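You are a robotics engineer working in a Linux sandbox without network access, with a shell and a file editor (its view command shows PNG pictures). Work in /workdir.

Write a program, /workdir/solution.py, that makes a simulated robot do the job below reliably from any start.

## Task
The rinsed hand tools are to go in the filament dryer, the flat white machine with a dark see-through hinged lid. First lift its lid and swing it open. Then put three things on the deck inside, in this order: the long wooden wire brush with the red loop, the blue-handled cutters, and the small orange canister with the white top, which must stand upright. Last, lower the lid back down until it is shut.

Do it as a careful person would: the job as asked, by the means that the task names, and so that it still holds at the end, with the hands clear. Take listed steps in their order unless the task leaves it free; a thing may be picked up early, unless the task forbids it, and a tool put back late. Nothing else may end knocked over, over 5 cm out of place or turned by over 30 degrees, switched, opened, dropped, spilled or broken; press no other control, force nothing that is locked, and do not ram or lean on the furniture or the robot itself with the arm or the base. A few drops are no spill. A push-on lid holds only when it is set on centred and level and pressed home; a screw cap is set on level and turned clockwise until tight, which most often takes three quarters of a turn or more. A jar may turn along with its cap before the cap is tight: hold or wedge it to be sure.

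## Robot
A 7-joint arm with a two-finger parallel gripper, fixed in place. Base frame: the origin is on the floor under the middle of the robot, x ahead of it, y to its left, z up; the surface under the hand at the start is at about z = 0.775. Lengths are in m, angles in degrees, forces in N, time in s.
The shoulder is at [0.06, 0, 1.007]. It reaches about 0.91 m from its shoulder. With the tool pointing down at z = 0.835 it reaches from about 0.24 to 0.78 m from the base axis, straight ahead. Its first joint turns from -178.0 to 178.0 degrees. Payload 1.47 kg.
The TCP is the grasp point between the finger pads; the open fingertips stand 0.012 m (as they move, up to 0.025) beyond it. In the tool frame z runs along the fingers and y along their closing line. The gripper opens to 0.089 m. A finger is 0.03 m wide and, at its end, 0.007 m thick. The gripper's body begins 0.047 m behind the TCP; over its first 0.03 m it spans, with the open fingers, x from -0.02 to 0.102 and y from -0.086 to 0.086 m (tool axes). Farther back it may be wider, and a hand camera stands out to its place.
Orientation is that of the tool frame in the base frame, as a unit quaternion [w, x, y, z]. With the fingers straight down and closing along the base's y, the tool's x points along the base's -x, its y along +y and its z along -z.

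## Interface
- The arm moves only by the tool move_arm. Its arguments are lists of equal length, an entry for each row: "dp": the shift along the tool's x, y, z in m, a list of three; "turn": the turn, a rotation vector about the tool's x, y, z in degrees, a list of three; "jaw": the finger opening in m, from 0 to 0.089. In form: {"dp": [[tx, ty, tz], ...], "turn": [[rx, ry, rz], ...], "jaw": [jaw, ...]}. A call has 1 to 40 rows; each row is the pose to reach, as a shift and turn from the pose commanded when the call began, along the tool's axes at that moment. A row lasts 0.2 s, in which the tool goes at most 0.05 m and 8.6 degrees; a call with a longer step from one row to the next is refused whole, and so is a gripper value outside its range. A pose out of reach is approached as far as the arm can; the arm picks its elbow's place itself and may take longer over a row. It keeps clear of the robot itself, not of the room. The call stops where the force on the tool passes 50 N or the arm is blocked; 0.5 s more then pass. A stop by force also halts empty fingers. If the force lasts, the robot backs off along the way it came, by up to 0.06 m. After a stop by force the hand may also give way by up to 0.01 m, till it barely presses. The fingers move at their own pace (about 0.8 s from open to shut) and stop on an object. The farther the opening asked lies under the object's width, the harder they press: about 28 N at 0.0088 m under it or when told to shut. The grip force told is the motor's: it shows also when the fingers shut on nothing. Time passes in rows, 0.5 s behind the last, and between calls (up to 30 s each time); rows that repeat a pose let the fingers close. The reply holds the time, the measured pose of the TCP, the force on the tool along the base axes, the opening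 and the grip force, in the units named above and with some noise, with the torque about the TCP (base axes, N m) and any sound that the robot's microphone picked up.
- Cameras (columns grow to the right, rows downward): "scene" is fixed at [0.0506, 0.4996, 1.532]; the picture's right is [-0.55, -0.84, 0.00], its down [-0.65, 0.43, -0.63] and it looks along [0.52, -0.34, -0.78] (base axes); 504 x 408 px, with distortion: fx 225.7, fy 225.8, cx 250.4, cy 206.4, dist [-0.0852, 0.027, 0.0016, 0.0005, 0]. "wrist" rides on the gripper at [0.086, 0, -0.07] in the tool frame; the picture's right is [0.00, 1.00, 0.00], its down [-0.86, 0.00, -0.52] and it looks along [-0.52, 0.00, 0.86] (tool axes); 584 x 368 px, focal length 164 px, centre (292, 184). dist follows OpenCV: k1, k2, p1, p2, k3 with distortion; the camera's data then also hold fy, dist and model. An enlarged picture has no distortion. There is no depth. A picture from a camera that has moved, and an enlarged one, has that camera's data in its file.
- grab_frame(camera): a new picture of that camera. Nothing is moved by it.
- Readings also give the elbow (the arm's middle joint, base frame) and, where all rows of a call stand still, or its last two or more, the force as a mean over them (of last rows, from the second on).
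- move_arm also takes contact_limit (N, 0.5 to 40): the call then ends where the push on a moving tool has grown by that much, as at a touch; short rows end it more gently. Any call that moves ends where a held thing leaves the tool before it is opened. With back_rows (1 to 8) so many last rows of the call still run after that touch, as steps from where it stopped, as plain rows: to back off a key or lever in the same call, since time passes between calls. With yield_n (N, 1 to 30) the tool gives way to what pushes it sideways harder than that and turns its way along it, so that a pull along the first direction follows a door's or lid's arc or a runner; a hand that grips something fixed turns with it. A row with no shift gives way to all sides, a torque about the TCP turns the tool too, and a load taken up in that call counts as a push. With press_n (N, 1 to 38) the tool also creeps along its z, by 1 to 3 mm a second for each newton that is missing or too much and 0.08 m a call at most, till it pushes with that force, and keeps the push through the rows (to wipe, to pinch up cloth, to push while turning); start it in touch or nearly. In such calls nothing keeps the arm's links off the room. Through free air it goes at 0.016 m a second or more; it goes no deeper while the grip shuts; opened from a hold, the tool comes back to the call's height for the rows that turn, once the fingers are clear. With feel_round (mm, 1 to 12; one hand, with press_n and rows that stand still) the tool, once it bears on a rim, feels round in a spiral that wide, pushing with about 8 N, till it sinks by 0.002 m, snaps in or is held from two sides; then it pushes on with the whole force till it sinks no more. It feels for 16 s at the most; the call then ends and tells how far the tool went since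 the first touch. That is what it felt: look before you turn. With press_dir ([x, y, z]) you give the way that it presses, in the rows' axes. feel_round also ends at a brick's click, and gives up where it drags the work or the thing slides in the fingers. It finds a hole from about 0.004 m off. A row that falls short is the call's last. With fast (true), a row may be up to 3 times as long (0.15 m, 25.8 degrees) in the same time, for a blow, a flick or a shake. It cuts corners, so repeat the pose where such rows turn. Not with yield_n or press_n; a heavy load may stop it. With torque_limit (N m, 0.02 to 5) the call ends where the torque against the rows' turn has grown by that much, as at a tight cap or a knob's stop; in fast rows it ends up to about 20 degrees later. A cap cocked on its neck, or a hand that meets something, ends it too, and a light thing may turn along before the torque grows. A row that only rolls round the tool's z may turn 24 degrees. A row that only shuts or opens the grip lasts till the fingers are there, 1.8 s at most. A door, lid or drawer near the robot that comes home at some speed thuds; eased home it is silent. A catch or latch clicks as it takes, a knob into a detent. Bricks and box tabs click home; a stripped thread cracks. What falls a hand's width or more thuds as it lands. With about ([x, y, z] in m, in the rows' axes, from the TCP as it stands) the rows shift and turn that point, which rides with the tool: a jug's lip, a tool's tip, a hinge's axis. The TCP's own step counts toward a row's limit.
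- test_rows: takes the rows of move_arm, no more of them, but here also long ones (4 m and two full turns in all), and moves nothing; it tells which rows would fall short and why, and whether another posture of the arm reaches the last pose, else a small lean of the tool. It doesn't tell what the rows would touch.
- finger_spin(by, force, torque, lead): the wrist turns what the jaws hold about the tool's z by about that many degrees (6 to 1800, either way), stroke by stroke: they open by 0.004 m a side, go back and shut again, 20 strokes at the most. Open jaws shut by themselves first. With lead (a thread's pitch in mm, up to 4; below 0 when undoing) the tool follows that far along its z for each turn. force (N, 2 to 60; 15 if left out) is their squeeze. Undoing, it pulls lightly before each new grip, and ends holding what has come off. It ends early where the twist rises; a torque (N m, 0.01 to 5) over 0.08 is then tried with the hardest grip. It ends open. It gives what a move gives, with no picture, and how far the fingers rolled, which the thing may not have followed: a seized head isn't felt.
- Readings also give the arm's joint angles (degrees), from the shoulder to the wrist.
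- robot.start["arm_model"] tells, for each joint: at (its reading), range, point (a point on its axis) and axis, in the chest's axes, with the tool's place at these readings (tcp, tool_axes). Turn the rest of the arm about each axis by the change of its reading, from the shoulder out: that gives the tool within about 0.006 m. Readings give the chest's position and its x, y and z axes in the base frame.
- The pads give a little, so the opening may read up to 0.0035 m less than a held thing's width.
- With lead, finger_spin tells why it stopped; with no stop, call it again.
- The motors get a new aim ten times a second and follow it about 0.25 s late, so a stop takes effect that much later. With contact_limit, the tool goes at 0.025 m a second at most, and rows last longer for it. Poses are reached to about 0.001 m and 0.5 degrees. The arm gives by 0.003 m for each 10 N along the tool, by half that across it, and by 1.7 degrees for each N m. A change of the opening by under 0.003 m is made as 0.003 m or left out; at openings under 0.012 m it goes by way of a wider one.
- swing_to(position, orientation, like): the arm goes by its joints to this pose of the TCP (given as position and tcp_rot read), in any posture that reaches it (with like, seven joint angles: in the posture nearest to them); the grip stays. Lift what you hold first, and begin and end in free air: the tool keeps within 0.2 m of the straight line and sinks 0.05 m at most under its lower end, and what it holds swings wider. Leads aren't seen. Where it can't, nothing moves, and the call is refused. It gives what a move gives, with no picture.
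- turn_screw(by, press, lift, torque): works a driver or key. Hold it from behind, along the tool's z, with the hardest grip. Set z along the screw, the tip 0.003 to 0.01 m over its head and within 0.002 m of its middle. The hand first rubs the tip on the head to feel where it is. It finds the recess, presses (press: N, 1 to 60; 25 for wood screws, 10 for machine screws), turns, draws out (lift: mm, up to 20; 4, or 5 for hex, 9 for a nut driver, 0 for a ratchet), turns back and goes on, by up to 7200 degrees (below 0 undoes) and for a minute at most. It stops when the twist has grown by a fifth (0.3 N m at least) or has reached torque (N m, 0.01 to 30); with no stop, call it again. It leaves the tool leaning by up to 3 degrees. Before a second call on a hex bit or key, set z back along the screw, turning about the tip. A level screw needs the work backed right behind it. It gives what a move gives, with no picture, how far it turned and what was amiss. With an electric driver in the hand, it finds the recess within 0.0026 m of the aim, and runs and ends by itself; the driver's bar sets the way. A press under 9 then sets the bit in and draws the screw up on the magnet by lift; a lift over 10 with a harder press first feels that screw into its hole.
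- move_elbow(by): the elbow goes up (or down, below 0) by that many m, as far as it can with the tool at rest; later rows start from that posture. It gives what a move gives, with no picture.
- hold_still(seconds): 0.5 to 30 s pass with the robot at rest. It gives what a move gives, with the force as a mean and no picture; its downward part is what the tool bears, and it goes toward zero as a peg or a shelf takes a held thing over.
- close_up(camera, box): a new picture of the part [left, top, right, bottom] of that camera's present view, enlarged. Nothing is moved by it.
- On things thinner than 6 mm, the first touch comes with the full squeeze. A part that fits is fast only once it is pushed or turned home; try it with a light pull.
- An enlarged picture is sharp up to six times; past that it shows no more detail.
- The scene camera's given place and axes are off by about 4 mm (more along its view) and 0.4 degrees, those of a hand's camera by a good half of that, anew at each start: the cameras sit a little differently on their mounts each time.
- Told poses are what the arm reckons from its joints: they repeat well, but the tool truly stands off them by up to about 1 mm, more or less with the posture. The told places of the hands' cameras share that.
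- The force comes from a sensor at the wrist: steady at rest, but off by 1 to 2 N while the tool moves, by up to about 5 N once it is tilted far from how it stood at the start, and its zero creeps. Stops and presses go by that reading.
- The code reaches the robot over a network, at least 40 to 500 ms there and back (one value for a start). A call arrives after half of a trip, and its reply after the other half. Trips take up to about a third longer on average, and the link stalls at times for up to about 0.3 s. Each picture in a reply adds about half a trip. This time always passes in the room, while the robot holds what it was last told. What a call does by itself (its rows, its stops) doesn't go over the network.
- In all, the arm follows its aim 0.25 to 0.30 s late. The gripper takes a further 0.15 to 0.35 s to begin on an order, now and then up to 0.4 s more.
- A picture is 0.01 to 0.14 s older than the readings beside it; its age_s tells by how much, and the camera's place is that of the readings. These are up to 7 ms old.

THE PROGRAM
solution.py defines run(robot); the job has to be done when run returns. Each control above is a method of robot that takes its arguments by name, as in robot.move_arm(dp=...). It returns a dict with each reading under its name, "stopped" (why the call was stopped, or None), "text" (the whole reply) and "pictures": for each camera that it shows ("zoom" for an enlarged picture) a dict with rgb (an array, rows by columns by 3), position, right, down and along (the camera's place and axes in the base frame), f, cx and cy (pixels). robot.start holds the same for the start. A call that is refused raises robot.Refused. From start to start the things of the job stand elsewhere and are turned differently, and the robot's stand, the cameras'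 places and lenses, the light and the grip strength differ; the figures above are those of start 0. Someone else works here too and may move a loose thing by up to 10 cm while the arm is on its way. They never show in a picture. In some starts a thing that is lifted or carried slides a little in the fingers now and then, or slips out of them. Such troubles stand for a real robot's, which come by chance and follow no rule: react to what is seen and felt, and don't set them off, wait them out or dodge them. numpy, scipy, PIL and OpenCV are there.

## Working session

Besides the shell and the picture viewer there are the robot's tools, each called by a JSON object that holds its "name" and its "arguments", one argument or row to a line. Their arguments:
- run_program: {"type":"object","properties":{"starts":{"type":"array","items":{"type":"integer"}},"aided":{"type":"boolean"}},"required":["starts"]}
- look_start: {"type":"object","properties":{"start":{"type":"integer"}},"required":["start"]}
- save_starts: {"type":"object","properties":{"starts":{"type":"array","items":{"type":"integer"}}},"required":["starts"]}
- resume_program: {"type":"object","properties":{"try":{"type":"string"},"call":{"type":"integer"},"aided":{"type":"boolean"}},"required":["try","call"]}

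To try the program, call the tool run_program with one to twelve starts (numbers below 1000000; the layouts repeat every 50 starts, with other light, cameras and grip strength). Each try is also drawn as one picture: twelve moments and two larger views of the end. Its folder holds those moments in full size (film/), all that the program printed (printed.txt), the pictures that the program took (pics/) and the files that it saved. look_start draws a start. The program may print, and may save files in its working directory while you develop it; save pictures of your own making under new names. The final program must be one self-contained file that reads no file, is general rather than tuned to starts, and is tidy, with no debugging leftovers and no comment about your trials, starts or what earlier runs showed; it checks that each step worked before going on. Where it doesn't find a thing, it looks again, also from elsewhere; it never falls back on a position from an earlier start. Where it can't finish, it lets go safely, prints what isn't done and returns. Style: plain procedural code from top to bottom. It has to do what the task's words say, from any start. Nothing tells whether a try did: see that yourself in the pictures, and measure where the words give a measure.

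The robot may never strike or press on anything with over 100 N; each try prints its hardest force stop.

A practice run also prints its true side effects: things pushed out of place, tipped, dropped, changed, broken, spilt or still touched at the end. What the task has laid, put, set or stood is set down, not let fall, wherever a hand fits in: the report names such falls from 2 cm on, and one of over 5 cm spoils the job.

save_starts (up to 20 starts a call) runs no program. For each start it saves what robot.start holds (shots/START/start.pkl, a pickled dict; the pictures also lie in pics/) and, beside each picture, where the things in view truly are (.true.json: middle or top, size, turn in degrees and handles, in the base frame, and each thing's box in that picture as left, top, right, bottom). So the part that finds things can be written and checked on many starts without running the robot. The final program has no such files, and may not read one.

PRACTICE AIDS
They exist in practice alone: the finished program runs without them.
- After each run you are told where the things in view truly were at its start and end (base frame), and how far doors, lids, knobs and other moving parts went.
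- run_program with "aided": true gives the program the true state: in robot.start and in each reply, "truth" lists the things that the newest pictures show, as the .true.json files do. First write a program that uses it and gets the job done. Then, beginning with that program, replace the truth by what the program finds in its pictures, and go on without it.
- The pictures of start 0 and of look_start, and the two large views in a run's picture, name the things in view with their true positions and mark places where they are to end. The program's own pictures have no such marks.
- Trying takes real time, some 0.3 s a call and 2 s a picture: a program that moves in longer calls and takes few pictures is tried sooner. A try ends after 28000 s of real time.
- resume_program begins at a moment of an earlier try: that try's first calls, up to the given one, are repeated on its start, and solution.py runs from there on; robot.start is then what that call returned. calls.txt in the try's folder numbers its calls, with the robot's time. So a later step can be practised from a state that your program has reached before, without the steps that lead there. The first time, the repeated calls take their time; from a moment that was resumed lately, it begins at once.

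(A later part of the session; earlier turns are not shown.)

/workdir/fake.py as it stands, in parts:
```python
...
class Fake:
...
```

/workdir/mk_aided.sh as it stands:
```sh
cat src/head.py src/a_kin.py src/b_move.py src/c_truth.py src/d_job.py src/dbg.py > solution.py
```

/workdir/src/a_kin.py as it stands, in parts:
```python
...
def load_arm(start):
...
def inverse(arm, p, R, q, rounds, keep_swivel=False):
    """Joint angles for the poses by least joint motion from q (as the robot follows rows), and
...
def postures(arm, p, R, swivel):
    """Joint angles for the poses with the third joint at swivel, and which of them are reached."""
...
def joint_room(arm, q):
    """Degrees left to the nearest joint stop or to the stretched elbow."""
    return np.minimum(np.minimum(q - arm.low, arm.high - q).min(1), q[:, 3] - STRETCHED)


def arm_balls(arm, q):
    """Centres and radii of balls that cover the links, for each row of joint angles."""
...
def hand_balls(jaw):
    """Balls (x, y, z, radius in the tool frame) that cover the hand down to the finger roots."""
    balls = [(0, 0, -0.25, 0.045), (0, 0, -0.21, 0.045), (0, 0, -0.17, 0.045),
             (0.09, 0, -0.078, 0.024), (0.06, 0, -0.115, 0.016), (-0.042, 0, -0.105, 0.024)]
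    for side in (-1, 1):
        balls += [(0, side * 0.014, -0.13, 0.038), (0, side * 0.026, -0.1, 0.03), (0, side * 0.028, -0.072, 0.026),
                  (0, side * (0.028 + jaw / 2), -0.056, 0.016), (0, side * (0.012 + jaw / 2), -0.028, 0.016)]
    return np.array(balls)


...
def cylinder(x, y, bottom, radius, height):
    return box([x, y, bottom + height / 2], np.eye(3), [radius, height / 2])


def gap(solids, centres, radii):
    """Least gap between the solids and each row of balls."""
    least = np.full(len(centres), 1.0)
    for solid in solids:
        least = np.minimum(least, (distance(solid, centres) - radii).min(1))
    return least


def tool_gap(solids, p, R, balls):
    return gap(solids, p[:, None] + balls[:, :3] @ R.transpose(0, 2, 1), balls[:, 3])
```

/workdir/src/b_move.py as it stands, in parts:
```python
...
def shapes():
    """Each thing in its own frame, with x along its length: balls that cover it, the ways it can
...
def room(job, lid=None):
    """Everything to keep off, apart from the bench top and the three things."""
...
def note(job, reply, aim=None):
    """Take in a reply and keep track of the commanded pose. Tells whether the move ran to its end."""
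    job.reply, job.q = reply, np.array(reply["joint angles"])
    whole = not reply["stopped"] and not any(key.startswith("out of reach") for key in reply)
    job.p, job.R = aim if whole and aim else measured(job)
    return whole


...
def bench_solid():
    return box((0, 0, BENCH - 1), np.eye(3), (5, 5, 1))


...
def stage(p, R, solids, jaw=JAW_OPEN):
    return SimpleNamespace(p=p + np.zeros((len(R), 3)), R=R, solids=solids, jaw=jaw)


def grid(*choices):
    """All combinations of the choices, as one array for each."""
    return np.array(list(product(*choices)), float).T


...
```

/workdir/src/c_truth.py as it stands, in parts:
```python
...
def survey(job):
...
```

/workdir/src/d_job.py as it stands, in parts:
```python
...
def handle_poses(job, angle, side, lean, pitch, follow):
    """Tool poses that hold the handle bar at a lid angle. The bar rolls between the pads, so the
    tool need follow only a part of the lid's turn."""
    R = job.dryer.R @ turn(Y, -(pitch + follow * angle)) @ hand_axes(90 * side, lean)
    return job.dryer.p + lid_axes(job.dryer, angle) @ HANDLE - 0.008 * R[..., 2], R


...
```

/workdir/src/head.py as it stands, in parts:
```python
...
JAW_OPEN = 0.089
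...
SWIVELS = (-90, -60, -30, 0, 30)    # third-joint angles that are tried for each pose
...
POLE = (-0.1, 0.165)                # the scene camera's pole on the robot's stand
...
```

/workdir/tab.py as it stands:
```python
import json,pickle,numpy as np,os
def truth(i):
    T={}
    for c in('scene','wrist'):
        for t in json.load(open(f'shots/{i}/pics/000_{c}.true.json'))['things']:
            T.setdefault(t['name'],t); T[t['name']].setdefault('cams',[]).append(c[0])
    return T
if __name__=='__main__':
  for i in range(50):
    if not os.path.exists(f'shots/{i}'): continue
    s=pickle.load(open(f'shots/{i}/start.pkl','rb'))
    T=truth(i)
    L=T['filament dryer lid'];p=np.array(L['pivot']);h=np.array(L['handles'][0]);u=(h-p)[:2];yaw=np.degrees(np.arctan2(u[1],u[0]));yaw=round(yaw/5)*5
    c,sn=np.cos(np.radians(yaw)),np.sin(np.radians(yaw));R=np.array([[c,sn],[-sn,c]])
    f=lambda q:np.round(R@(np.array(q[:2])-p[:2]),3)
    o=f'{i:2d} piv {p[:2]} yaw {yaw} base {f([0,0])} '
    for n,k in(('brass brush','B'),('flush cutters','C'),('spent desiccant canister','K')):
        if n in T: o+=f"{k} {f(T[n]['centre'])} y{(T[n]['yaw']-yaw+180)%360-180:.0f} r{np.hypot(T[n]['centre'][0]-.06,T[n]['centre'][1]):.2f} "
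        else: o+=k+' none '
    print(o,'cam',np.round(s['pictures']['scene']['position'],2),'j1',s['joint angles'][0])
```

```bash
cd /workdir && cat > t4.py <<'EOF'
import sys; sys.argv=['x','']
src=open('fake.py').read().split('for i in map')[0]; exec(src)
def mkjob(i):
    robot=Fake(i)
    x, y, z = robot.start["pictures"]["scene"]["position"]
    job = SimpleNamespace(robot=robot, arm=load_arm(robot.start), jaw=JAW_OPEN, load=np.zeros((0, 4)),
                          stand=[cylinder(*POLE, 0, 0.03, 2), cylinder(x, y, z - 0.04, 0.05, 0.4)],
                          dryer=None, lid=0.0, spools=[], bottles=[], seen={}, shapes=shapes())
    note(job, robot.start); survey(job); return job
if __name__=='__main__':
  job=mkjob(0)
  *ways, swivel = grid((-1, 1), range(-30, 31, 10), (-8, 0, 8), (0, 0.15, 0.3), SWIVELS)
  angles = np.linspace(0,88, 7)
  stages = [stage(*handle_poses(job, angle, *ways), room(job, angle), 0.03) for angle in angles]
  q,reached=postures(job.arm,stages[0].p,stages[0].R,swivel)
  for st in stages:
    q,reached=inverse(job.arm,st.p,st.R,q,6)
    sol=st.solids+[bench_solid()]
    a=gap(sol,*arm_balls(job.arm,q));h=tool_gap(sol,st.p,st.R,hand_balls(st.jaw))
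    print(reached.sum(),(joint_room(job.arm,q)>4).sum(),(a>.012).sum(),(h>.003).sum(),a.max(),h.max(), st.p[300])
EOF
python3 t4.py
```

```text
True
   true brush [0.304, 0.79, 0.788] 45.0 5 [0.774, 0.802]
   true cutters [0.4, 0.591, 0.78] 11.0 0 [0.775, 0.785]
   true canister [0.515, 0.689, 0.801] 133.0 0 [0.775, 0.827]
True
456 429 600 90 0.1316852718266296 0.004180981400477665 [0.604  0.4117 0.8939]
539 528 618 390 0.1326585856243362 0.013517738587854291 [0.5867 0.3944 0.9641]
604 602 630 610 0.1341196185567201 0.022702719271354893 [0.5574 0.365  1.0258]
624 624 614 630 0.13407990249352034 0.0313945913842551 [0.518  0.3256 1.075 ]
624 624 557 630 0.1324177368002212 0.03938562898825376 [0.471  0.2787 1.1085]
628 624 448 630 0.13701431916269058 0.046516695317639994 [0.4196 0.2273 1.1241]
630 607 367 630 0.14716146391066381 0.04943752566264538 [0.3671 0.1748 1.1208]
```

```bash
cd /workdir && sed -i 's/(0, side \* (0.012 + jaw \/ 2), -0.028, 0.016)/(0, side * (0.009 + jaw \/ 2), -0.032, 0.012)/' src/a_kin.py && sh mk_aided.sh && python3 fake.py 0
```

```text
===== 0
True
   true brush [0.304, 0.79, 0.788] 45.0 5 [0.774, 0.802]
   true cutters [0.4, 0.591, 0.78] 11.0 0 [0.775, 0.785]
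   true canister [0.515, 0.689, 0.801] 133.0 0 [0.775, 0.827]
True
handle way ([np.float64(1.0), np.float64(0.0), np.float64(0.0), np.float64(0.15)], np.float64(0.0), np.float64(1.4488618072009252))
  13.0 #13 handle gripped | p [0.6075, 0.4095, 0.895] F [0, 0, 0] w 0.011 q [37, 49, 0, 56, 0, 75, -98] lid -0.0 [0.406, 0.208, 0.827] 
  13.8 #14 lid 14.0 give [0. 0. 0.] | p [0.5911, 0.3931, 0.9622] F [0, 0, 0] w 0.011 q [36, 39, 0, 63, 0, 76, -99] lid 14.0 [0.406, 0.208, 0.827] 
  14.6 #15 lid 28.0 give [0. 0. 0.] | p [0.5636, 0.3656, 1.0218] F [0, 0, 0] w 0.011 q [36, 27, 0, 74, 1, 76, -99] lid 28.0 [0.406, 0.208, 0.827] 
  15.4 #16 lid 42.0 give [0. 0. 0.] | p [0.5268, 0.3288, 1.0702] F [0, 0, 0] w 0.011 q [35, 13, 0, 85, 1, 75, -101] lid 42.0 [0.406, 0.208, 0.827] 
  16.2 #17 lid 56.0 give [0. 0. 0.] | p [0.4827, 0.2847, 1.1047] F [0, 0, 0] w 0.011 q [34, -1, -1, 97, 2, 75, -102] lid 56.0 [0.406, 0.208, 0.827] 
  17.0 #18 lid 70.0 give [0. 0. 0.] | p [0.434, 0.236, 1.1232] F [0, 0, 0] w 0.011 q [33, -15, -2, 110, 2, 75, -104] lid 70.0 [0.406, 0.208, 0.827] 
  17.8 #19 lid 83.0 give [0. 0. 0.] | p [0.3872, 0.1892, 1.125] F [0, 0, 0] w 0.011 q [32, -29, -3, 121, 2, 75, -106] lid 83.0 [0.406, 0.208, 0.827] 
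  18.6 #20 lid 88.0 give [0. 0. 0.] | p [0.3693, 0.1713, 1.1217] F [0, 0, 0] w 0.011 q [32, -34, -4, 126, 2, 75, -107] lid 88.0 [0.406, 0.208, 0.827] 
  19.8 #23 handle left | p [0.3597, 0.1617, 1.1801] F [0, 0, 0] w 0.089 q [32, -33, -4, 115, 2, 85, -107] lid 88.0 [0.406, 0.208, 0.827] 
True
  25.8 #27 deck | p [0.5452, 0.2585, 1.0101] F [0, 0, 0] w 0.089 q [22, 16, 0, 91, 15, 76, -102] lid 88.0 [0.406, 0.208, 0.827] 
pick brush [  1.   0.  20. -20.   0.] [ 82.183   58.5225 -30.      55.5302  47.3695  50.1843 -92.4186] 1.5337330623032388
   true brush [0.304, 0.79, 0.788] 45.0 5 [0.774, 0.802]
  32.8 #35 gripped | p [0.3352, 0.7404, 0.8118] F [0, 0, 0] w 0.012 q [82, 64, -27, 57, 50, 43, -96] lid 88.0 [0.406, 0.208, 0.827] 
  36.4 #37 lifted | p [0.3989, 0.6768, 0.9068] F [0, 0, 0] w 0.012 q [78, 49, -30, 68, 49, 50, -103] lid 88.0 [0.406, 0.208, 0.827] 
place 0.00013529638436032569 [ 45.1152  32.0585   0.      76.8452 -14.0108  85.6872 137.9569] [-0.     0.     0.008] -135.0
  42.4 #40 carried True | p [0.4986, 0.3578, 0.9387] F [0, 0, 0] w 0.012 q [45, 32, 0, 77, -14, 86, 138] lid 88.0 [0.406, 0.208, 0.827] 
  43.4 #43 lowered [ 0.     0.    -0.012] | p [0.4986, 0.3578, 0.8567] F [0, 0, 0] w 0.012 q [45, 36, 0, 84, -15, 75, 140] lid 88.0 [0.406, 0.208, 0.827] 
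   true brush [0.495, 0.301, 0.83] -180 5 [0.774, 0.802]
   placed brush (array([-0.0005,  0.0011, -0.    ]), 'wall', array([0.0293]))
pick cutters [  0. 180. -10.   0.   0.] [ 86.4259  33.5717 -30.      93.0481  24.4375  49.5462 151.8197] 1.2672428044118704
   true cutters [0.4, 0.591, 0.78] 11.0 0 [0.775, 0.785]
  49.8 #54 gripped | p [0.3512, 0.5655, 0.8032] F [0, 0, 0] w 0.012 q [84, 40, -27, 95, 29, 41, 149] lid 88.0 [0.406, 0.208, 0.827] 
  51.0 #55 lifted | p [0.3512, 0.5655, 0.8882] F [0, 0, 0] w 0.012 q [87, 33, -30, 92, 24, 51, 152] lid 88.0 [0.406, 0.208, 0.827] 
place 0.9200633768149757 [ 29.1453  35.8264   0.      71.8598  -3.5023  81.7164 -19.5779] [ 0.02  -0.06   0.005] -149.99999999999997
  57.0 #58 carried True | p [0.5899, 0.2793, 0.9282] F [0, 0, 0] w 0.012 q [29, 36, 0, 72, -4, 82, -20] lid 88.0 [0.406, 0.208, 0.827] 
  58.0 #61 lowered [ 0.     0.    -0.012] | p [0.5899, 0.2793, 0.8462] F [0, 0, 0] w 0.012 q [29, 39, 0, 80, -4, 70, -19] lid 88.0 [0.406, 0.208, 0.827] 
   true cutters [0.535, 0.278, 0.823] 165 0 [0.775, 0.785]
   placed cutters (array([ 0.0002,  0.0001, -0.    ]), 'wall', array([0.0212]))
pick canister [ 3.  0. 40.  0.  0.] [ 84.5429  72.2337 -60.      57.68    81.8604  41.2568 -37.4192] 1.9144843951636277
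   true canister [0.515, 0.689, 0.801] 133.0 0 [0.775, 0.827]
  68.4 #74 gripped | p [0.5149, 0.6889, 0.8041] F [0, 0, 0] w 0.044 q [83, 79, -56, 55, 86, 36, -41] lid 88.0 [0.406, 0.208, 0.827] 
  69.6 #75 lifted | p [0.5149, 0.6889, 0.8891] F [0, 0, 0] w 0.044 q [85, 71, -61, 58, 81, 42, -37] lid 88.0 [0.406, 0.208, 0.827] 
place 0.8390188130407754 [  29.644    36.3048    0.       74.7958   19.1389  104.2095 -151.5869] [-0.03   0.05   0.026] 75.0
  75.6 #78 carried True | p [0.4422, 0.3148, 0.9291] F [0, 0, 0] w 0.044 q [30, 36, 0, 75, 19, 104, -152] lid 88.0 [0.406, 0.208, 0.827] 
  76.6 #81 lowered [ 0.     0.    -0.012] | p [0.4422, 0.3148, 0.8471] F [0, 0, 0] w 0.044 q [30, 41, 0, 81, 19, 94, -155] lid 88.0 [0.406, 0.208, 0.827] 
   true canister [0.442, 0.315, 0.844] -107 0 [0.775, 0.827]
   placed canister (array([ 0.0001,  0.0002, -0.    ]), 'wall', array([0.0432]))
True
  80.0 #87 deck | p [0.569, 0.2823, 1.0101] F [0, 0, 0] w 0.089 q [24, 30, 0, 69, 12, 90, -127] lid 88.0 [0.406, 0.208, 0.827] 
handle way ([np.float64(1.0), np.float64(0.0), np.float64(0.0), np.float64(0.15)], np.float64(0.0), np.float64(1.4893702452490827))
  87.0 #95 handle gripped | p [0.3693, 0.1713, 1.1217] F [0, 0, 0] w 0.011 q [25, -34, 1, 126, 5, 76, -110] lid 88.0 [0.406, 0.208, 0.827] 
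  87.8 #96 lid 74.0 give [0. 0. 0.] | p [0.4197, 0.2217, 1.1253] F [0, 0, 0] w 0.011 q [26, -19, 3, 113, 4, 75, -107] lid 74.0 [0.406, 0.208, 0.827] 
  88.6 #97 lid 60.0 give [0. 0. 0.] | p [0.4691, 0.2711, 1.1117] F [0, 0, 0] w 0.011 q [27, -5, 6, 101, 3, 75, -103] lid 60.0 [0.406, 0.208, 0.827] 
  89.4 #98 lid 46.0 give [0. 0. 0.] | p [0.5148, 0.3168, 1.0816] F [0, 0, 0] w 0.011 q [28, 9, 7, 88, 0, 75, -100] lid 46.0 [0.406, 0.208, 0.827] 
  90.2 #99 lid 32.0 give [0. 0. 0.] | p [0.5539, 0.3559, 1.0369] F [0, 0, 0] w 0.011 q [30, 23, 7, 77, -2, 76, -98] lid 32.0 [0.406, 0.208, 0.827] 
  91.0 #100 lid 18.0 give [0. 0. 0.] | p [0.5843, 0.3863, 0.9801] F [0, 0, 0] w 0.011 q [32, 36, 7, 66, -4, 76, -97] lid 18.0 [0.406, 0.208, 0.827] 
  91.8 #101 lid 5.0 give [0. 0. 0.] | p [0.603, 0.405, 0.9196] F [0, 0, 0] w 0.011 q [33, 46, 7, 58, -5, 75, -96] lid 5.0 [0.406, 0.208, 0.827] 
  92.6 #102 lid 0.0 give [0. 0. 0.] | p [0.6075, 0.4095, 0.895] F [0, 0, 0] w 0.011 q [34, 50, 6, 56, -5, 75, -96] lid -0.0 [0.406, 0.208, 0.827] 
  93.8 #105 handle left | p [0.6075, 0.4095, 0.955] F [0, 0, 0] w 0.089 q [34, 51, 6, 44, -5, 86, -96] lid -0.0 [0.406, 0.208, 0.827] 
calls 107 cpu 7.5
```

```bash
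cd /workdir && export OMP_NUM_THREADS=1 OPENBLAS_NUM_THREADS=1 && (python3 fake.py $(seq -s, 0 19) q > /tmp/f1.txt 2>&1 &  python3 fake.py $(seq -s, 20 39) q > /tmp/f2.txt 2>&1; wait); cat /tmp/f1.txt /tmp/f2.txt | grep -E "=====|pick|None|no way|UNFIN|FAKE|False|Error|place " | sed 's/\[ *[-0-9. ]*\] \([0-9.]*\)$/\1/' | awk '{ if ($1=="=====") printf "\n%s ", $2; else if ($1=="pick") {printf "| %s ", $0} else if ($1=="place") {printf "pl %.1f ", $2} else printf "!! %s ", $0 }' | sed 's/  */ /g; s/pick //g; s/\([0-9]\.[0-9]\)[0-9]*/\1/g'
```

```text
0 | brush [ 1. 0. 20. -20. 0.] 1.5 pl 0.0 | cutters [ 0. 180. -10. 0. 0.] 1.2 pl 0.9 | canister [ 3. 0. 40. 0. 0.] 1.9 pl 0.8 
1 | brush [ 1. 0. 30. -10. 0.] 1.4 pl 0.0 | cutters [ 1. 0. -20. 0. 0.] 1.0 pl 0.7 | canister [ 8. 0. -20. 0. 0.] 0.7 pl 0.4 
2 | brush [ 1. 0. 30. -10. 0.] 1.4 pl 0.0 | cutters [ 0. 180. -10. 0. 0.] 1.6 pl 0.6 | canister [ 7. 0. -20. 0. 0.] 0.6 pl 0.4 
3 | brush [ 1. 0. 20. -20. 24.] 1.6 pl 0.0 | cutters [ 1. 0. 20. 0. 0.] 1.0 pl 0.8 | canister [ 4. 180. -20. 0. 0.] 0.9 pl 0.5 
4 | brush [ 1. 0. 10. 0. 0.] 0.4 pl 0.0 | cutters [ 1. 180. 30. 0. 0.] 1.0 pl 0.4 | canister [ 4. 180. 10. 0. 0.] 0.3 pl 0.2 
5 | brush [ 1. 0. 10. -10. 0.] 0.8 pl 0.0 | cutters [ 0. 0. -20. 0. 0.] 1.0 pl 0.6 | canister [ 2. 0. 20. 0. 0.] 0.5 pl 0.2 
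6 | brush [ 1. 0. 10. -10. 0.] 0.9 pl 0.0 | cutters [ 1. 180. 30. 0. 0.] 1.6 pl 0.5 | canister [ 8. 180. 10. 0. 0.] 0.3 pl 0.2 
7 | brush [ 1. 0. 10. 0. 0.] 0.6 pl 0.0 | cutters [ 1. 180. 0. 0. 0.] 1.0 pl 1.0 | canister [ 8. 180. 30. 0. 0.] 0.8 pl 0.2 
8 | brush [ 1. 0. 30. -10. 12.] 1.4 pl 0.0 | cutters [ 1. 180. 0. 0. 0.] 0.8 pl 0.6 | canister [ 1. 0. 30. 0. 0.] 0.6 pl 0.3 
9 | brush [ 1. 0. 20. -10. 12.] 1.0 pl 0.0 | cutters [ 0. 180. -10. 0. 0.] 0.7 pl 0.6 | canister [ 2. 0. 40. 0. 0.] 1.7 pl 0.4 
10 | brush [ 1. 180. -10. 0. 0.] 0.4 pl 0.0 | cutters [0. 0. 0. 0. 0.] 0.8 pl 0.7 | canister [ 2. 180. -20. 0. 0.] 0.5 pl 0.2 
11 | brush [ 1. 0. 10. -10. 0.] 0.9 pl 0.0 | cutters [ 1. 180. 30. 0. 0.] 0.9 pl 0.5 | canister [ 0. 0. 20. 0. 0.] 0.5 pl 0.2 
12 | brush [ 1. 0. 10. 0. 0.] 0.3 pl 0.0 | cutters [ 1. 0. -10. 0. 0.] 0.9 pl 0.7 | canister [ 7. 0. -20. 0. 0.] 0.4 pl 0.2 
13 | brush [ 1. 0. 10. 0. 0.] 0.4 pl 0.0 | cutters [ 1. 180. 30. 0. 0.] 0.8 pl 0.4 | canister [ 0. 0. 20. 0. 0.] 0.7 pl 0.2 
14 | brush [ 1. 0. 30. -20. 24.] 2.1 pl 0.1 | cutters [ 1. 0. 10. 0. 0.] 1.1 pl 0.9 | canister [ 3. 0. 30. 0. 0.] 1.3 pl 0.7 
15 | brush [ 1. 180. -10. 10. 0.] 0.9 pl 0.0 | cutters [ 1. 0. -20. 0. 0.] 1.1 pl 0.8 | canister [ 8. 0. 30. 0. 0.] 0.6 pl 0.2 
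16 | brush [ 1. 0. 10. 0. 0.] 0.4 pl 0.0 | cutters [ 1. 180. 30. 0. 0.] 0.8 pl 0.4 | canister [ 1. 0. 30. 0. 0.] 1.0 pl 0.2 
17 | brush [ 1. 0. 20. -10. 12.] 1.0 pl 0.0 | cutters [ 0. 0. 10. 0. 0.] 0.9 pl 0.8 | canister [ 1. 0. -20. 0. 0.] 0.6 pl 0.4 
18 | brush [ 1. 0. 20. -10. 24.] 0.9 pl 0.0 | cutters [ 0. 180. -10. 0. 0.] 0.9 pl 0.6 | canister [ 0. 180. -20. 0. 0.] 0.7 pl 0.4 
19 | brush [ 1. 180. -10. 0. 0.] 0.4 pl 0.0 | cutters [ 0. 0. -10. 0. 0.] 0.9 pl 0.7 | canister [ 8. 180. 30. 0. 0.] 0.7 pl 0.2 
20 | brush [ 1. 180. -10. 0. 12.] 0.5 pl 0.0 | cutters [0. 0. 0. 0. 0.] 0.7 pl 0.7 | canister [ 4. 180. -20. 0. 0.] 0.5 pl 0.2 
21 | brush [ 1. 0. 10. -10. 0.] 0.8 pl 0.0 | cutters [1. 0. 0. 0. 0.] 1.0 pl 1.0 | canister [ 3. 0. 40. 0. 0.] 1.4 pl 0.4 
22 | brush [ 1. 0. 10. 0. 12.] 0.6 pl 0.0 | cutters [1. 0. 0. 0. 0.] 1.1 pl 1.0 | canister [ 8. 180. 30. 0. 0.] 1.2 pl 0.2 
23 | brush [ 1. 180. -10. 0. 12.] 0.5 pl 0.0 | cutters [ 0. 0. 20. 0. 0.] 0.9 pl 0.7 | canister [ 0. 0. 30. 0. 0.] 0.9 pl 0.2 
24 | brush [ 1. 180. -10. 0. 0.] 0.4 pl 0.0 | cutters [ 0. 180. 10. 0. 0.] 0.9 pl 0.7 | canister [ 7. 0. -20. 0. 0.] 0.5 pl 0.2 
25 | brush [ 1. 0. 10. 0. 12.] 0.4 pl 0.0 | cutters [1. 0. 0. 0. 0.] 0.7 pl 0.6 | canister [ 7. 0. -20. 0. 0.] 0.5 pl 0.2 
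26 | brush [ 1. 0. 30. -10. 0.] 1.4 pl 0.0 | cutters [1. 0. 0. 0. 0.] 0.7 pl 0.6 | canister [ 0. 0. 40. 0. 0.] 1.2 pl 0.3 
27 | brush [ 1. 0. 30. -10. 0.] 1.4 pl 0.0 | cutters [ 1. 0. 20. 0. 0.] 1.3 pl 0.8 | canister [ 2. 0. 40. 0. 0.] 1.6 pl 0.8 
28 | brush [ 1. 0. 10. 0. 0.] 0.3 pl 0.0 | cutters [ 1. 180. 10. 0. 0.] 0.8 pl 0.7 | canister [ 6. 180. -20. 0. 0.] 0.5 pl 0.2 
29 | brush [ 1. 0. 10. -10. 0.] 0.9 pl 0.0 | cutters [ 1. 180. 30. 0. 0.] 0.9 pl 0.5 | canister [ 3. 0. 40. 0. 0.] 1.7 pl 0.6 
30 | brush [ 1. 0. 20. -20. 12.] 1.6 pl 0.0 | cutters [ 0. 0. 10. 0. 0.] 1.5 pl 1.1 | canister [ 5. 180. -20. 0. 0.] 0.8 pl 0.5 
31 | brush [ 1. 0. 10. -20. 12.] 2.1 pl 0.1 | cutters [1. 0. 0. 0. 0.] 1.4 pl 1.3 | canister [ 6. 180. -20. 0. 0.] 0.7 pl 0.4 
32 | brush [ 1. 0. 30. -10. 24.] 1.4 pl 0.0 | cutters [ 1. 0. 10. 0. 0.] 0.7 pl 0.6 | canister [ 1. 180. -20. 0. 0.] 0.8 pl 0.4 
33 | brush [ 1. 0. 10. 0. 0.] 0.3 pl 0.0 | cutters [ 0. 180. -10. 0. 0.] 0.8 pl 0.6 | canister [ 1. 0. -20. 0. 0.] 0.4 pl 0.2 
34 | brush [ 1. 0. 10. -10. 0.] 0.8 pl 0.0 | cutters [ 1. 180. 40. 0. 0.] 1.5 pl 0.5 | canister [ 6. 180. 10. 0. 0.] 0.3 pl 0.2 
35 | brush [ 1. 0. 30. -10. 12.] 1.4 pl 0.0 | cutters [ 0. 180. -10. 0. 0.] 0.8 pl 0.6 | canister [ 1. 0. 30. 0. 0.] 0.7 pl 0.3 
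36 | brush [ 1. 0. 20. -20. 0.] 1.5 pl 0.0 | cutters [ 1. 0. 30. 0. 0.] 2.2 pl 1.0 | canister [ 7. 0. -30. 0. 0.] 0.8 pl 0.3 
37 | brush [ 1. 0. 10. 0. 0.] 0.3 pl 0.0 | cutters [ 1. 180. 0. 0. 0.] 0.7 pl 0.6 | canister [ 3. 180. -20. 0. 0.] 0.5 pl 0.2 
38 | brush [ 1. 0. 10. -10. 0.] 0.8 pl 0.0 | cutters [ 1. 0. 20. 0. 0.] 1.6 pl 1.0 | canister [ 4. 0. -20. 0. 0.] 0.5 pl 0.2 
39 | brush [ 1. 0. 10. -10. 0.] 0.8 pl 0.0 | cutters [ 1. 180. 30. 0. 0.] 0.8 pl 0.5 | canister [ 2. 0. 40. 0. 0.] 1.6 pl 0.7 
```

{"name": "run_program", "arguments": {
  "starts": [10,0,3],
  "aided": true
}}

```text
start 10: the program ran to its end; ended at 202 s after 129 calls; force stops 0; side effects: none; picture: runs/009_start10/film.png
truly, at the start (base frame, m): filament dryer lid middle [0.42, -0.24, 0.888], turned to -0.0 degrees (shut 0.0, open 100.0); brass brush middle [0.623, 0.244, 0.788], turned 0.0 degrees; flush cutters middle [0.503, 0.057, 0.78], turned 3.0 degrees; spent desiccant canister middle [0.773, 0.051, 0.801], turned 158.0 degrees; filament dryer plug middle [0.24, -0.14, 0.83], turned -6.0 degrees
truly, at the end (base frame, m): filament dryer lid middle [0.408, -0.24, 0.916], turned to 12.5 degrees (shut 0.0, open 100.0); brass brush middle [0.394, -0.204, 0.84], turned 31.0 degrees; filament dryer start button middle [0.574, -0.142, 0.819], slid to -0.0 (shut 0.0, open 0.004); filament dryer heat dial middle [0.578, -0.276, 0.824], turned to 0.0 degrees (shut 0.0, open 120.0); filament dryer middle [0.44, -0.24, 0.808], turned 90.0 degrees; filament dryer power switch middle [0.585, -0.334, 0.822], turned to -0.0 degrees (shut 0.0, open 44.0); untrimmed phone stand middle [0.67, -0.32, 0.815], turned 90.0 degrees; filament dryer plug middle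 [0.24, -0.14, 0.83], turned -6.0 degrees; filament dryer cord middle [0.242, -0.287, 0.79]; isopropyl bottle cap middle [0.293, 0.162, 0.928], turned 91.0 degrees; purple filament spool middle [0.635, -0.505, 0.808], turned 0.0 degrees
truly, parts that move: filament dryer lid turns from 0 (shut) to 100 (open) degrees: -0 at the start, -0 to 89.3 on the way, 12.5 at the end; flush cutters handle turns from 0 (shut) to 19 (open) degrees: -0 at the start, -0 to -0 on the way, -0 at the end; filament dryer start button slides from 0 (shut) to 4 (open) mm: -0 at the start, -0 to -0 on the way, -0 at the end; filament dryer heat dial turns from 0 (shut) to 120 (open) degrees: 0 at the start, 0 to 0 on the way, 0 at the end; filament dryer power switch turns from 0 (shut) to 44 (open) degrees: -0 at the start, -0 to -0 on the way, -0 at the end; winder take up turntable turns from 0 (shut) to 360 (open) degrees: -0 at the start, -0 to -0 on the way, -0 at the end; spool winder crank turns from 0 (shut) to 360 (open) degrees: -0 at the start, -0 to -0 on the way, -0 at the end
-23.1459   5.0335   0.     116.1923  -6.7001  66.8128 144.9292] [0.05  0.04  0.026] -165.00000000000003
 158.2 #100 carried True | p [0.4664, -0.1989, 0.9288] F [0.1, 0.1, -1.2] w 0.0445 q [-19, 5, -4, 116, -6, 67, 144] lid 80.8 [0.285, -0.24, 0.829] 
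 162.2 #103 lowered [ 0.0003 -0.0002 -0.0013] | p [0.4673, -0.1992, 0.8577] F [0.0, -0.2, -0.3] w 0.0445 q [-19, 11, -4, 122, -6, 56, 145] lid 78.7 [0.284, -0.24, 0.828] stopped in row 2: the force on the tool changed by as much as was aske
   true canister [0.466, -0.199, 0.852] -7.0 0 [0.826, 0.879]
   placed canister (array([-0.001, -0.   , -0.   ]), 'wall', array([0.044]))
True
 168.9 #109 deck | p [0.4696, -0.1827, 1.0108] F [0.3, -0.3, -0.4] w 0.0889 q [-15, -3, -2, 114, -15, 73, 108] lid 76.5 [0.284, -0.24, 0.827] 
handle way ([np.float64(-1.0), np.float64(0.0), np.float64(-8.0), np.float64(0.15)], np.float64(-30.0), np.float64(0.9850844740663702))
 181.2 #117 handle gripped | p [0.2917, -0.2399, 1.1266] F [0.9, 0.2, 0.0] w 0.0113 q [-2, -36, -30, 118, -15, 91, 61] lid 76.7 [0.284, -0.239, 0.827] 
 182.7 #118 lid 62.5 give [-0.      0.0001 -0.    ] | p [0.3623, -0.2402, 1.1154] F [0.5, -0.7, 0.9] w 0.0117 q [1, -22, -32, 111, -11, 87, 62] lid 62.6 [0.284, -0.239, 0.827] 
 184.2 #119 lid 48.5 give [0.     0.     0.0001] | p [0.4283, -0.2403, 1.0878] F [-0.2, -1.6, 0.0] w 0.0113 q [3, -8, -33, 105, -5, 83, 61] lid 48.6 [0.284, -0.239, 0.827] 
 186.5 #120 lid 34.5 give [ 0.     -0.0001  0.0001] | p [0.4851, -0.2401, 1.0456] F [-0.7, -0.6, -0.2] w 0.0117 q [3, 5, -33, 99, 1, 80, 60] lid 34.8 [0.284, -0.239, 0.827] 
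 188.0 #121 lid 20.5 give [-0.     -0.0002  0.    ] | p [0.5305, -0.2404, 0.9915] F [0.4, -0.2, -0.4] w 0.0117 q [2, 16, -32, 94, 6, 76, 58] lid 20.8 [0.284, -0.239, 0.827] 
 189.6 #122 lid 6.5 give [-0.     -0.0001  0.    ] | p [0.5627, -0.2405, 0.9422] F [-9.1, 5.5, 23.5] w 0.0113 q [0, 25, -30, 90, 10, 73, 58] lid 10.7 [0.287, -0.239, 0.84] 
 191.1 #123 lid 5.0 give [-0.0002  0.0007 -0.    ] | p [0.5629, -0.241, 0.9351] F [-12.9, 4.9, 24.9] w 0.0113 q [0, 26, -30, 91, 10, 72, 58] lid 10.2 [0.287, -0.239, 0.84] 
 192.3 #124 lid 8.1 give [-0.001   0.0015 -0.0003] | p [0.5605, -0.242, 0.9354] F [-11.3, 3.6, 8.7] w 0.0109 q [0, 26, -30, 91, 10, 73, 58] lid 11.6 [0.288, -0.239, 0.84] stopped in row 2: the force on the tool changed by as much as was aske
 198.4 #127 handle left | p [0.571, -0.2411, 0.9905] F [0.2, -0.1, -0.3] w 0.0889 q [-1, 26, -30, 81, 9, 82, 59] lid 12.5 [0.289, -0.239, 0.827]

start 0: the program crashed; ended at 132 s after 78 calls; force stops 0; side effects: none; picture: runs/009_start0/film.png
truly, at the start (base frame, m): filament dryer lid middle [0.502, 0.304, 0.888], turned to -0.0 degrees (shut 0.0, open 100.0); brass brush middle [0.304, 0.79, 0.788], turned 45.0 degrees; flush cutters middle [0.4, 0.591, 0.78], turned 11.0 degrees; spent desiccant canister middle [0.515, 0.689, 0.801], turned 133.0 degrees
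truly, at the end (base frame, m): filament dryer lid middle [0.374, 0.177, 0.972], turned to 84.6 degrees (shut 0.0, open 100.0); brass brush middle [0.315, 0.806, 0.788], turned 63.0 degrees; filament dryer deck top [0.499, 0.301, 0.828], turned 135.0 degrees; flush cutters middle [0.4, 0.591, 0.78], turned 11.0 degrees; spent desiccant canister middle [0.515, 0.689, 0.801], turned 133.0 degrees; yellow filament spool middle [0.322, 0.921, 0.808], turned 6.0 degrees; red filament spool middle [0.175, 0.778, 0.808], turned 33.0 degrees; flush cutters handle middle [0.353, 0.564, 0.78], turned to -0.0 degrees (shut 0.0, open 19.0); grey filament spool middle [0.042, 0.627, 0.808], turned 35.0 degrees; isopropyl bottle middle [0.128, 0.498, 0.854], turned 136.0 degrees; isopropyl bottle cap middle [0.128, 0.498, 0.928], turned 136.0 degrees
truly, parts that move: filament dryer lid turns from 0 (shut) to 100 (open) degrees: -0 at the start, -0 to 89.6 on the way, 84.6 at the end; flush cutters handle turns from 0 (shut) to 19 (open) degrees: -0 at the start, -0 to -0 on the way, -0 at the end; filament dryer start button slides from 0 (shut) to 4 (open) mm: -0 at the start, -0 to -0 on the way, -0 at the end; filament dryer heat dial turns from 0 (shut) to 120 (open) degrees: 0 at the start, 0 to 0 on the way, 0 at the end; filament dryer power switch turns from 0 (shut) to 44 (open) degrees: -0 at the start, -0 to -0 on the way, -0 at the end; winder take up turntable turns from 0 (shut) to 360 (open) degrees: -0 at the start, -0 to -0 on the way, -0 at the end; spool winder crank turns from 0 (shut) to 360 (open) degrees: -0 at the start, -0 to -0 on the way, -0 at the end
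.0888 q [30, -33, -3, 115, 2, 86, -108] lid 89.6 [0.407, 0.21, 0.833] 
True
  41.9 #28 deck | p [0.5455, 0.2591, 1.0101] F [-0.4, 0.2, -0.2] w 0.0888 q [22, 16, 1, 91, 15, 76, -102] lid 89.6 [0.407, 0.21, 0.833] 
pick brush [  1.   0.  20. -20.   0.] [ 82.183   58.5225 -30.      55.5302  47.3695  50.1843 -92.4186] 1.5040886192728091
   true brush [0.304, 0.79, 0.788] 45.0 5 [0.774, 0.802]
  55.9 #36 gripped | p [0.3352, 0.7406, 0.8142] F [-0.4, 0.0, 2.4] w 0.0 q [79, 63, -22, 57, 45, 42, -94] lid 89.6 [0.407, 0.21, 0.833] 
pick brush [  1.   0.  20. -20.   0.] [ 82.183   58.5225 -30.      55.5302  47.3695  50.1843 -92.4186] 1.2848758341550661
   true brush [0.309, 0.797, 0.788] 52.0 5 [0.774, 0.801]
  71.7 #45 gripped | p [0.3462, 0.7521, 0.8143] F [-0.1, 0.0, 2.4] w 0.0 q [74, 69, -20, 44, 43, 49, -98] lid 85.0 [0.406, 0.209, 0.831] 
pick brush [  1.   0.  20. -20.   0.] [  82.844    73.5651  -60.       37.8566   78.5287   67.9716 -100.0401] 2.02125516317402
   true brush [0.312, 0.802, 0.788] 60.0 2 [0.775, 0.801]
pick brush [  1.   0.  10. -30.  24.] [  82.9649   60.8945  -30.       53.7999   44.0278   42.7103 -104.3182] 2.591932515352125
   true brush [0.312, 0.802, 0.788] 60.0 2 [0.775, 0.801]
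  93.3 #58 gripped | p [0.3472, 0.7591, 0.8126] F [-0.4, -0.4, -0.2] w 0.0 q [81, 66, -25, 55, 44, 35, -107] lid 84.6 [0.406, 0.209, 0.831] 
pick brush [  1.   0.  10. -30.  24.] [  82.9649   60.8945  -30.       53.7999   44.0278   42.7103 -104.3182] 2.4920477235316296
   true brush [0.313, 0.803, 0.788] 61.0 2 [0.775, 0.801]
 110.2 #67 gripped | p [0.3489, 0.761, 0.8125] F [-0.2, -0.1, -0.2] w 0.0 q [80, 67, -24, 53, 44, 36, -108] lid 84.6 [0.406, 0.209, 0.831] 
pick brush [  1.   0.  10. -30.  24.] [  82.2608   61.7167  -30.       52.1317   44.5635   43.6874 -105.3444] 2.5423629789655138
   true brush [0.314, 0.805, 0.788] 62.0 2 [0.775, 0.801]
 126.7 #76 gripped | p [0.3505, 0.7632, 0.8131] F [-0.5, -0.2, -0.1] w 0.0 q [81, 69, -27, 51, 47, 38, -109] lid 84.6 [0.406, 0.209, 0.831] 
Traceback (most recent call last):
  File "solution.py", line 748, in run
    stow(job, shape)
    ~~~~^^^^^^^^^^^^
  File "solution.py", line 734, in stow
    raise Unfinished(f"the {shape.name} is not on the deck")
<run_path>.Unfinished: the brush is not on the deck

start 3: the program crashed; ended at 106 s after 69 calls; force stops 0; side effects: none; picture: runs/009_start3/film.png
truly, at the start (base frame, m): filament dryer lid middle [0.537, 0.268, 0.888], turned to -0.0 degrees (shut 0.0, open 100.0); brass brush middle [0.339, 0.755, 0.788], turned 45.0 degrees; flush cutters middle [0.409, 0.442, 0.78], turned -153.0 degrees; spent desiccant canister middle [0.485, 0.609, 0.801], turned -38.0 degrees
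truly, at the end (base frame, m): filament dryer lid middle [0.415, 0.145, 0.973], turned to 81.1 degrees (shut 0.0, open 100.0); brass brush middle [0.352, 0.776, 0.788], turned 72.0 degrees; filament dryer deck top [0.534, 0.265, 0.828], turned 135.0 degrees; spent desiccant canister middle [0.485, 0.609, 0.801], turned -38.0 degrees; yellow filament spool middle [0.357, 0.885, 0.808], turned 6.0 degrees; red filament spool middle [0.21, 0.742, 0.808], turned 33.0 degrees; flush cutters handle middle [0.447, 0.48, 0.78], turned to -0.0 degrees (shut 0.0, open 19.0); green filament spool middle [0.221, 1.034, 0.808], turned 34.0 degrees; grey filament spool middle [0.077, 0.591, 0.808], turned 35.0 degrees; orange filament spool middle [0.075, 0.891, 0.808], turned -26.0 degrees; isopropyl bottle middle [0.163, 0.463, 0.854], turned 136.0 degrees; isopropyl bottle cap middle [0.163, 0.463, 0.928], turned 136.0 degrees
truly, parts that move: filament dryer lid turns from 0 (shut) to 100 (open) degrees: -0 at the start, -0 to 89.4 on the way, 81.1 at the end; flush cutters handle turns from 0 (shut) to 19 (open) degrees: -0 at the start, -0 to -0 on the way, -0 at the end; filament dryer start button slides from 0 (shut) to 4 (open) mm: -0 at the start, -0 to -0 on the way, -0 at the end; filament dryer heat dial turns from 0 (shut) to 120 (open) degrees: 0 at the start, 0 to 0 on the way, 0 at the end; filament dryer power switch turns from 0 (shut) to 44 (open) degrees: -0 at the start, -0 to -0 on the way, -0 at the end; winder take up turntable turns from 0 (shut) to 360 (open) degrees: -0 at the start, -0 to -0 on the way, -0 at the end; spool winder crank turns from 0 (shut) to 360 (open) degrees: -0 at the start, -0 to -0 on the way, -0 at the end
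 w 0.0888 q [29, -34, -2, 117, -7, 81, -107] lid 89.4 [0.442, 0.174, 0.833] 
True
  36.4 #27 deck | p [0.5801, 0.2221, 1.0107] F [0.2, 0.3, 0.0] w 0.0888 q [17, 20, 0, 84, 15, 80, -106] lid 89.4 [0.442, 0.174, 0.833] 
pick brush [  1.   0.  20. -20.  24.] [ 80.6919  53.7252 -30.      63.8896  49.2767  48.8156 -99.3176] 1.6200741491491053
   true brush [0.339, 0.755, 0.788] 45.0 5 [0.774, 0.802]
  48.4 #35 gripped | p [0.3705, 0.7059, 0.8147] F [0.1, -0.1, 2.5] w 0.0 q [77, 58, -22, 66, 48, 40, -102] lid 89.4 [0.442, 0.174, 0.833] 
pick brush [  1.   0.  20. -20.  24.] [ 80.6919  53.7252 -30.      63.8896  49.2767  48.8156 -99.3176] 1.4182229664583492
   true brush [0.343, 0.76, 0.788] 53.0 2 [0.774, 0.801]
pick brush [  1.   0.  20. -20.  12.] [  75.7723   59.7704  -30.       51.9173   51.4223   56.8826 -105.5293] 2.1047070670516472
   true brush [0.343, 0.76, 0.788] 53.0 2 [0.774, 0.801]
  64.5 #46 gripped | p [0.381, 0.7161, 0.8137] F [0.0, -0.7, 2.6] w 0.0 q [73, 64, -22, 54, 49, 48, -108] lid 89.4 [0.442, 0.174, 0.833] 
pick brush [  1.   0.  20. -20.  12.] [  75.7723   59.7704  -30.       51.9173   51.4223   56.8826 -105.5293] 2.0723516413783494
   true brush [0.349, 0.769, 0.788] 60.0 3 [0.774, 0.801]
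  78.1 #55 gripped | p [0.3915, 0.7289, 0.8116] F [0.1, 0.0, -0.5] w 0.0 q [66, 75, -19, 32, 44, 58, -108] lid 82.6 [0.442, 0.172, 0.83] stopped in row 1: the held thing left the tool; the commanded pose is 
   SWING DEVIATES [-2.2616 -0.8929  7.05    0.4439 -7.1551 -1.9064  1.7343]
pick brush [  1.   0.  20. -30.  12.] [  77.4232   57.2857  -30.       59.5122   60.8102   48.3129 -123.7686] 2.474953047439364
   true brush [0.352, 0.776, 0.788] 70.0 1 [0.775, 0.801]
pick brush [  1. 180.   0.  30.  24.] [ 80.0193  61.8875 -30.      51.8575  38.1046  43.2197  69.7796] 3.5885283189205954
   true brush [0.352, 0.776, 0.788] 70.0 1 [0.775, 0.801]
 100.5 #67 gripped | p [0.3888, 0.7426, 0.8113] F [-0.3, 0.3, 0.5] w 0.0 q [79, 68, -27, 53, 40, 36, 68] lid 81.1 [0.442, 0.172, 0.829] 
Traceback (most recent call last):
  File "solution.py", line 748, in run
    stow(job, shape)
    ~~~~^^^^^^^^^^^^
  File "solution.py", line 734, in stow
    raise Unfinished(f"the {shape.name} is not on the deck")
<run_path>.Unfinished: the brush is not on the deck
```

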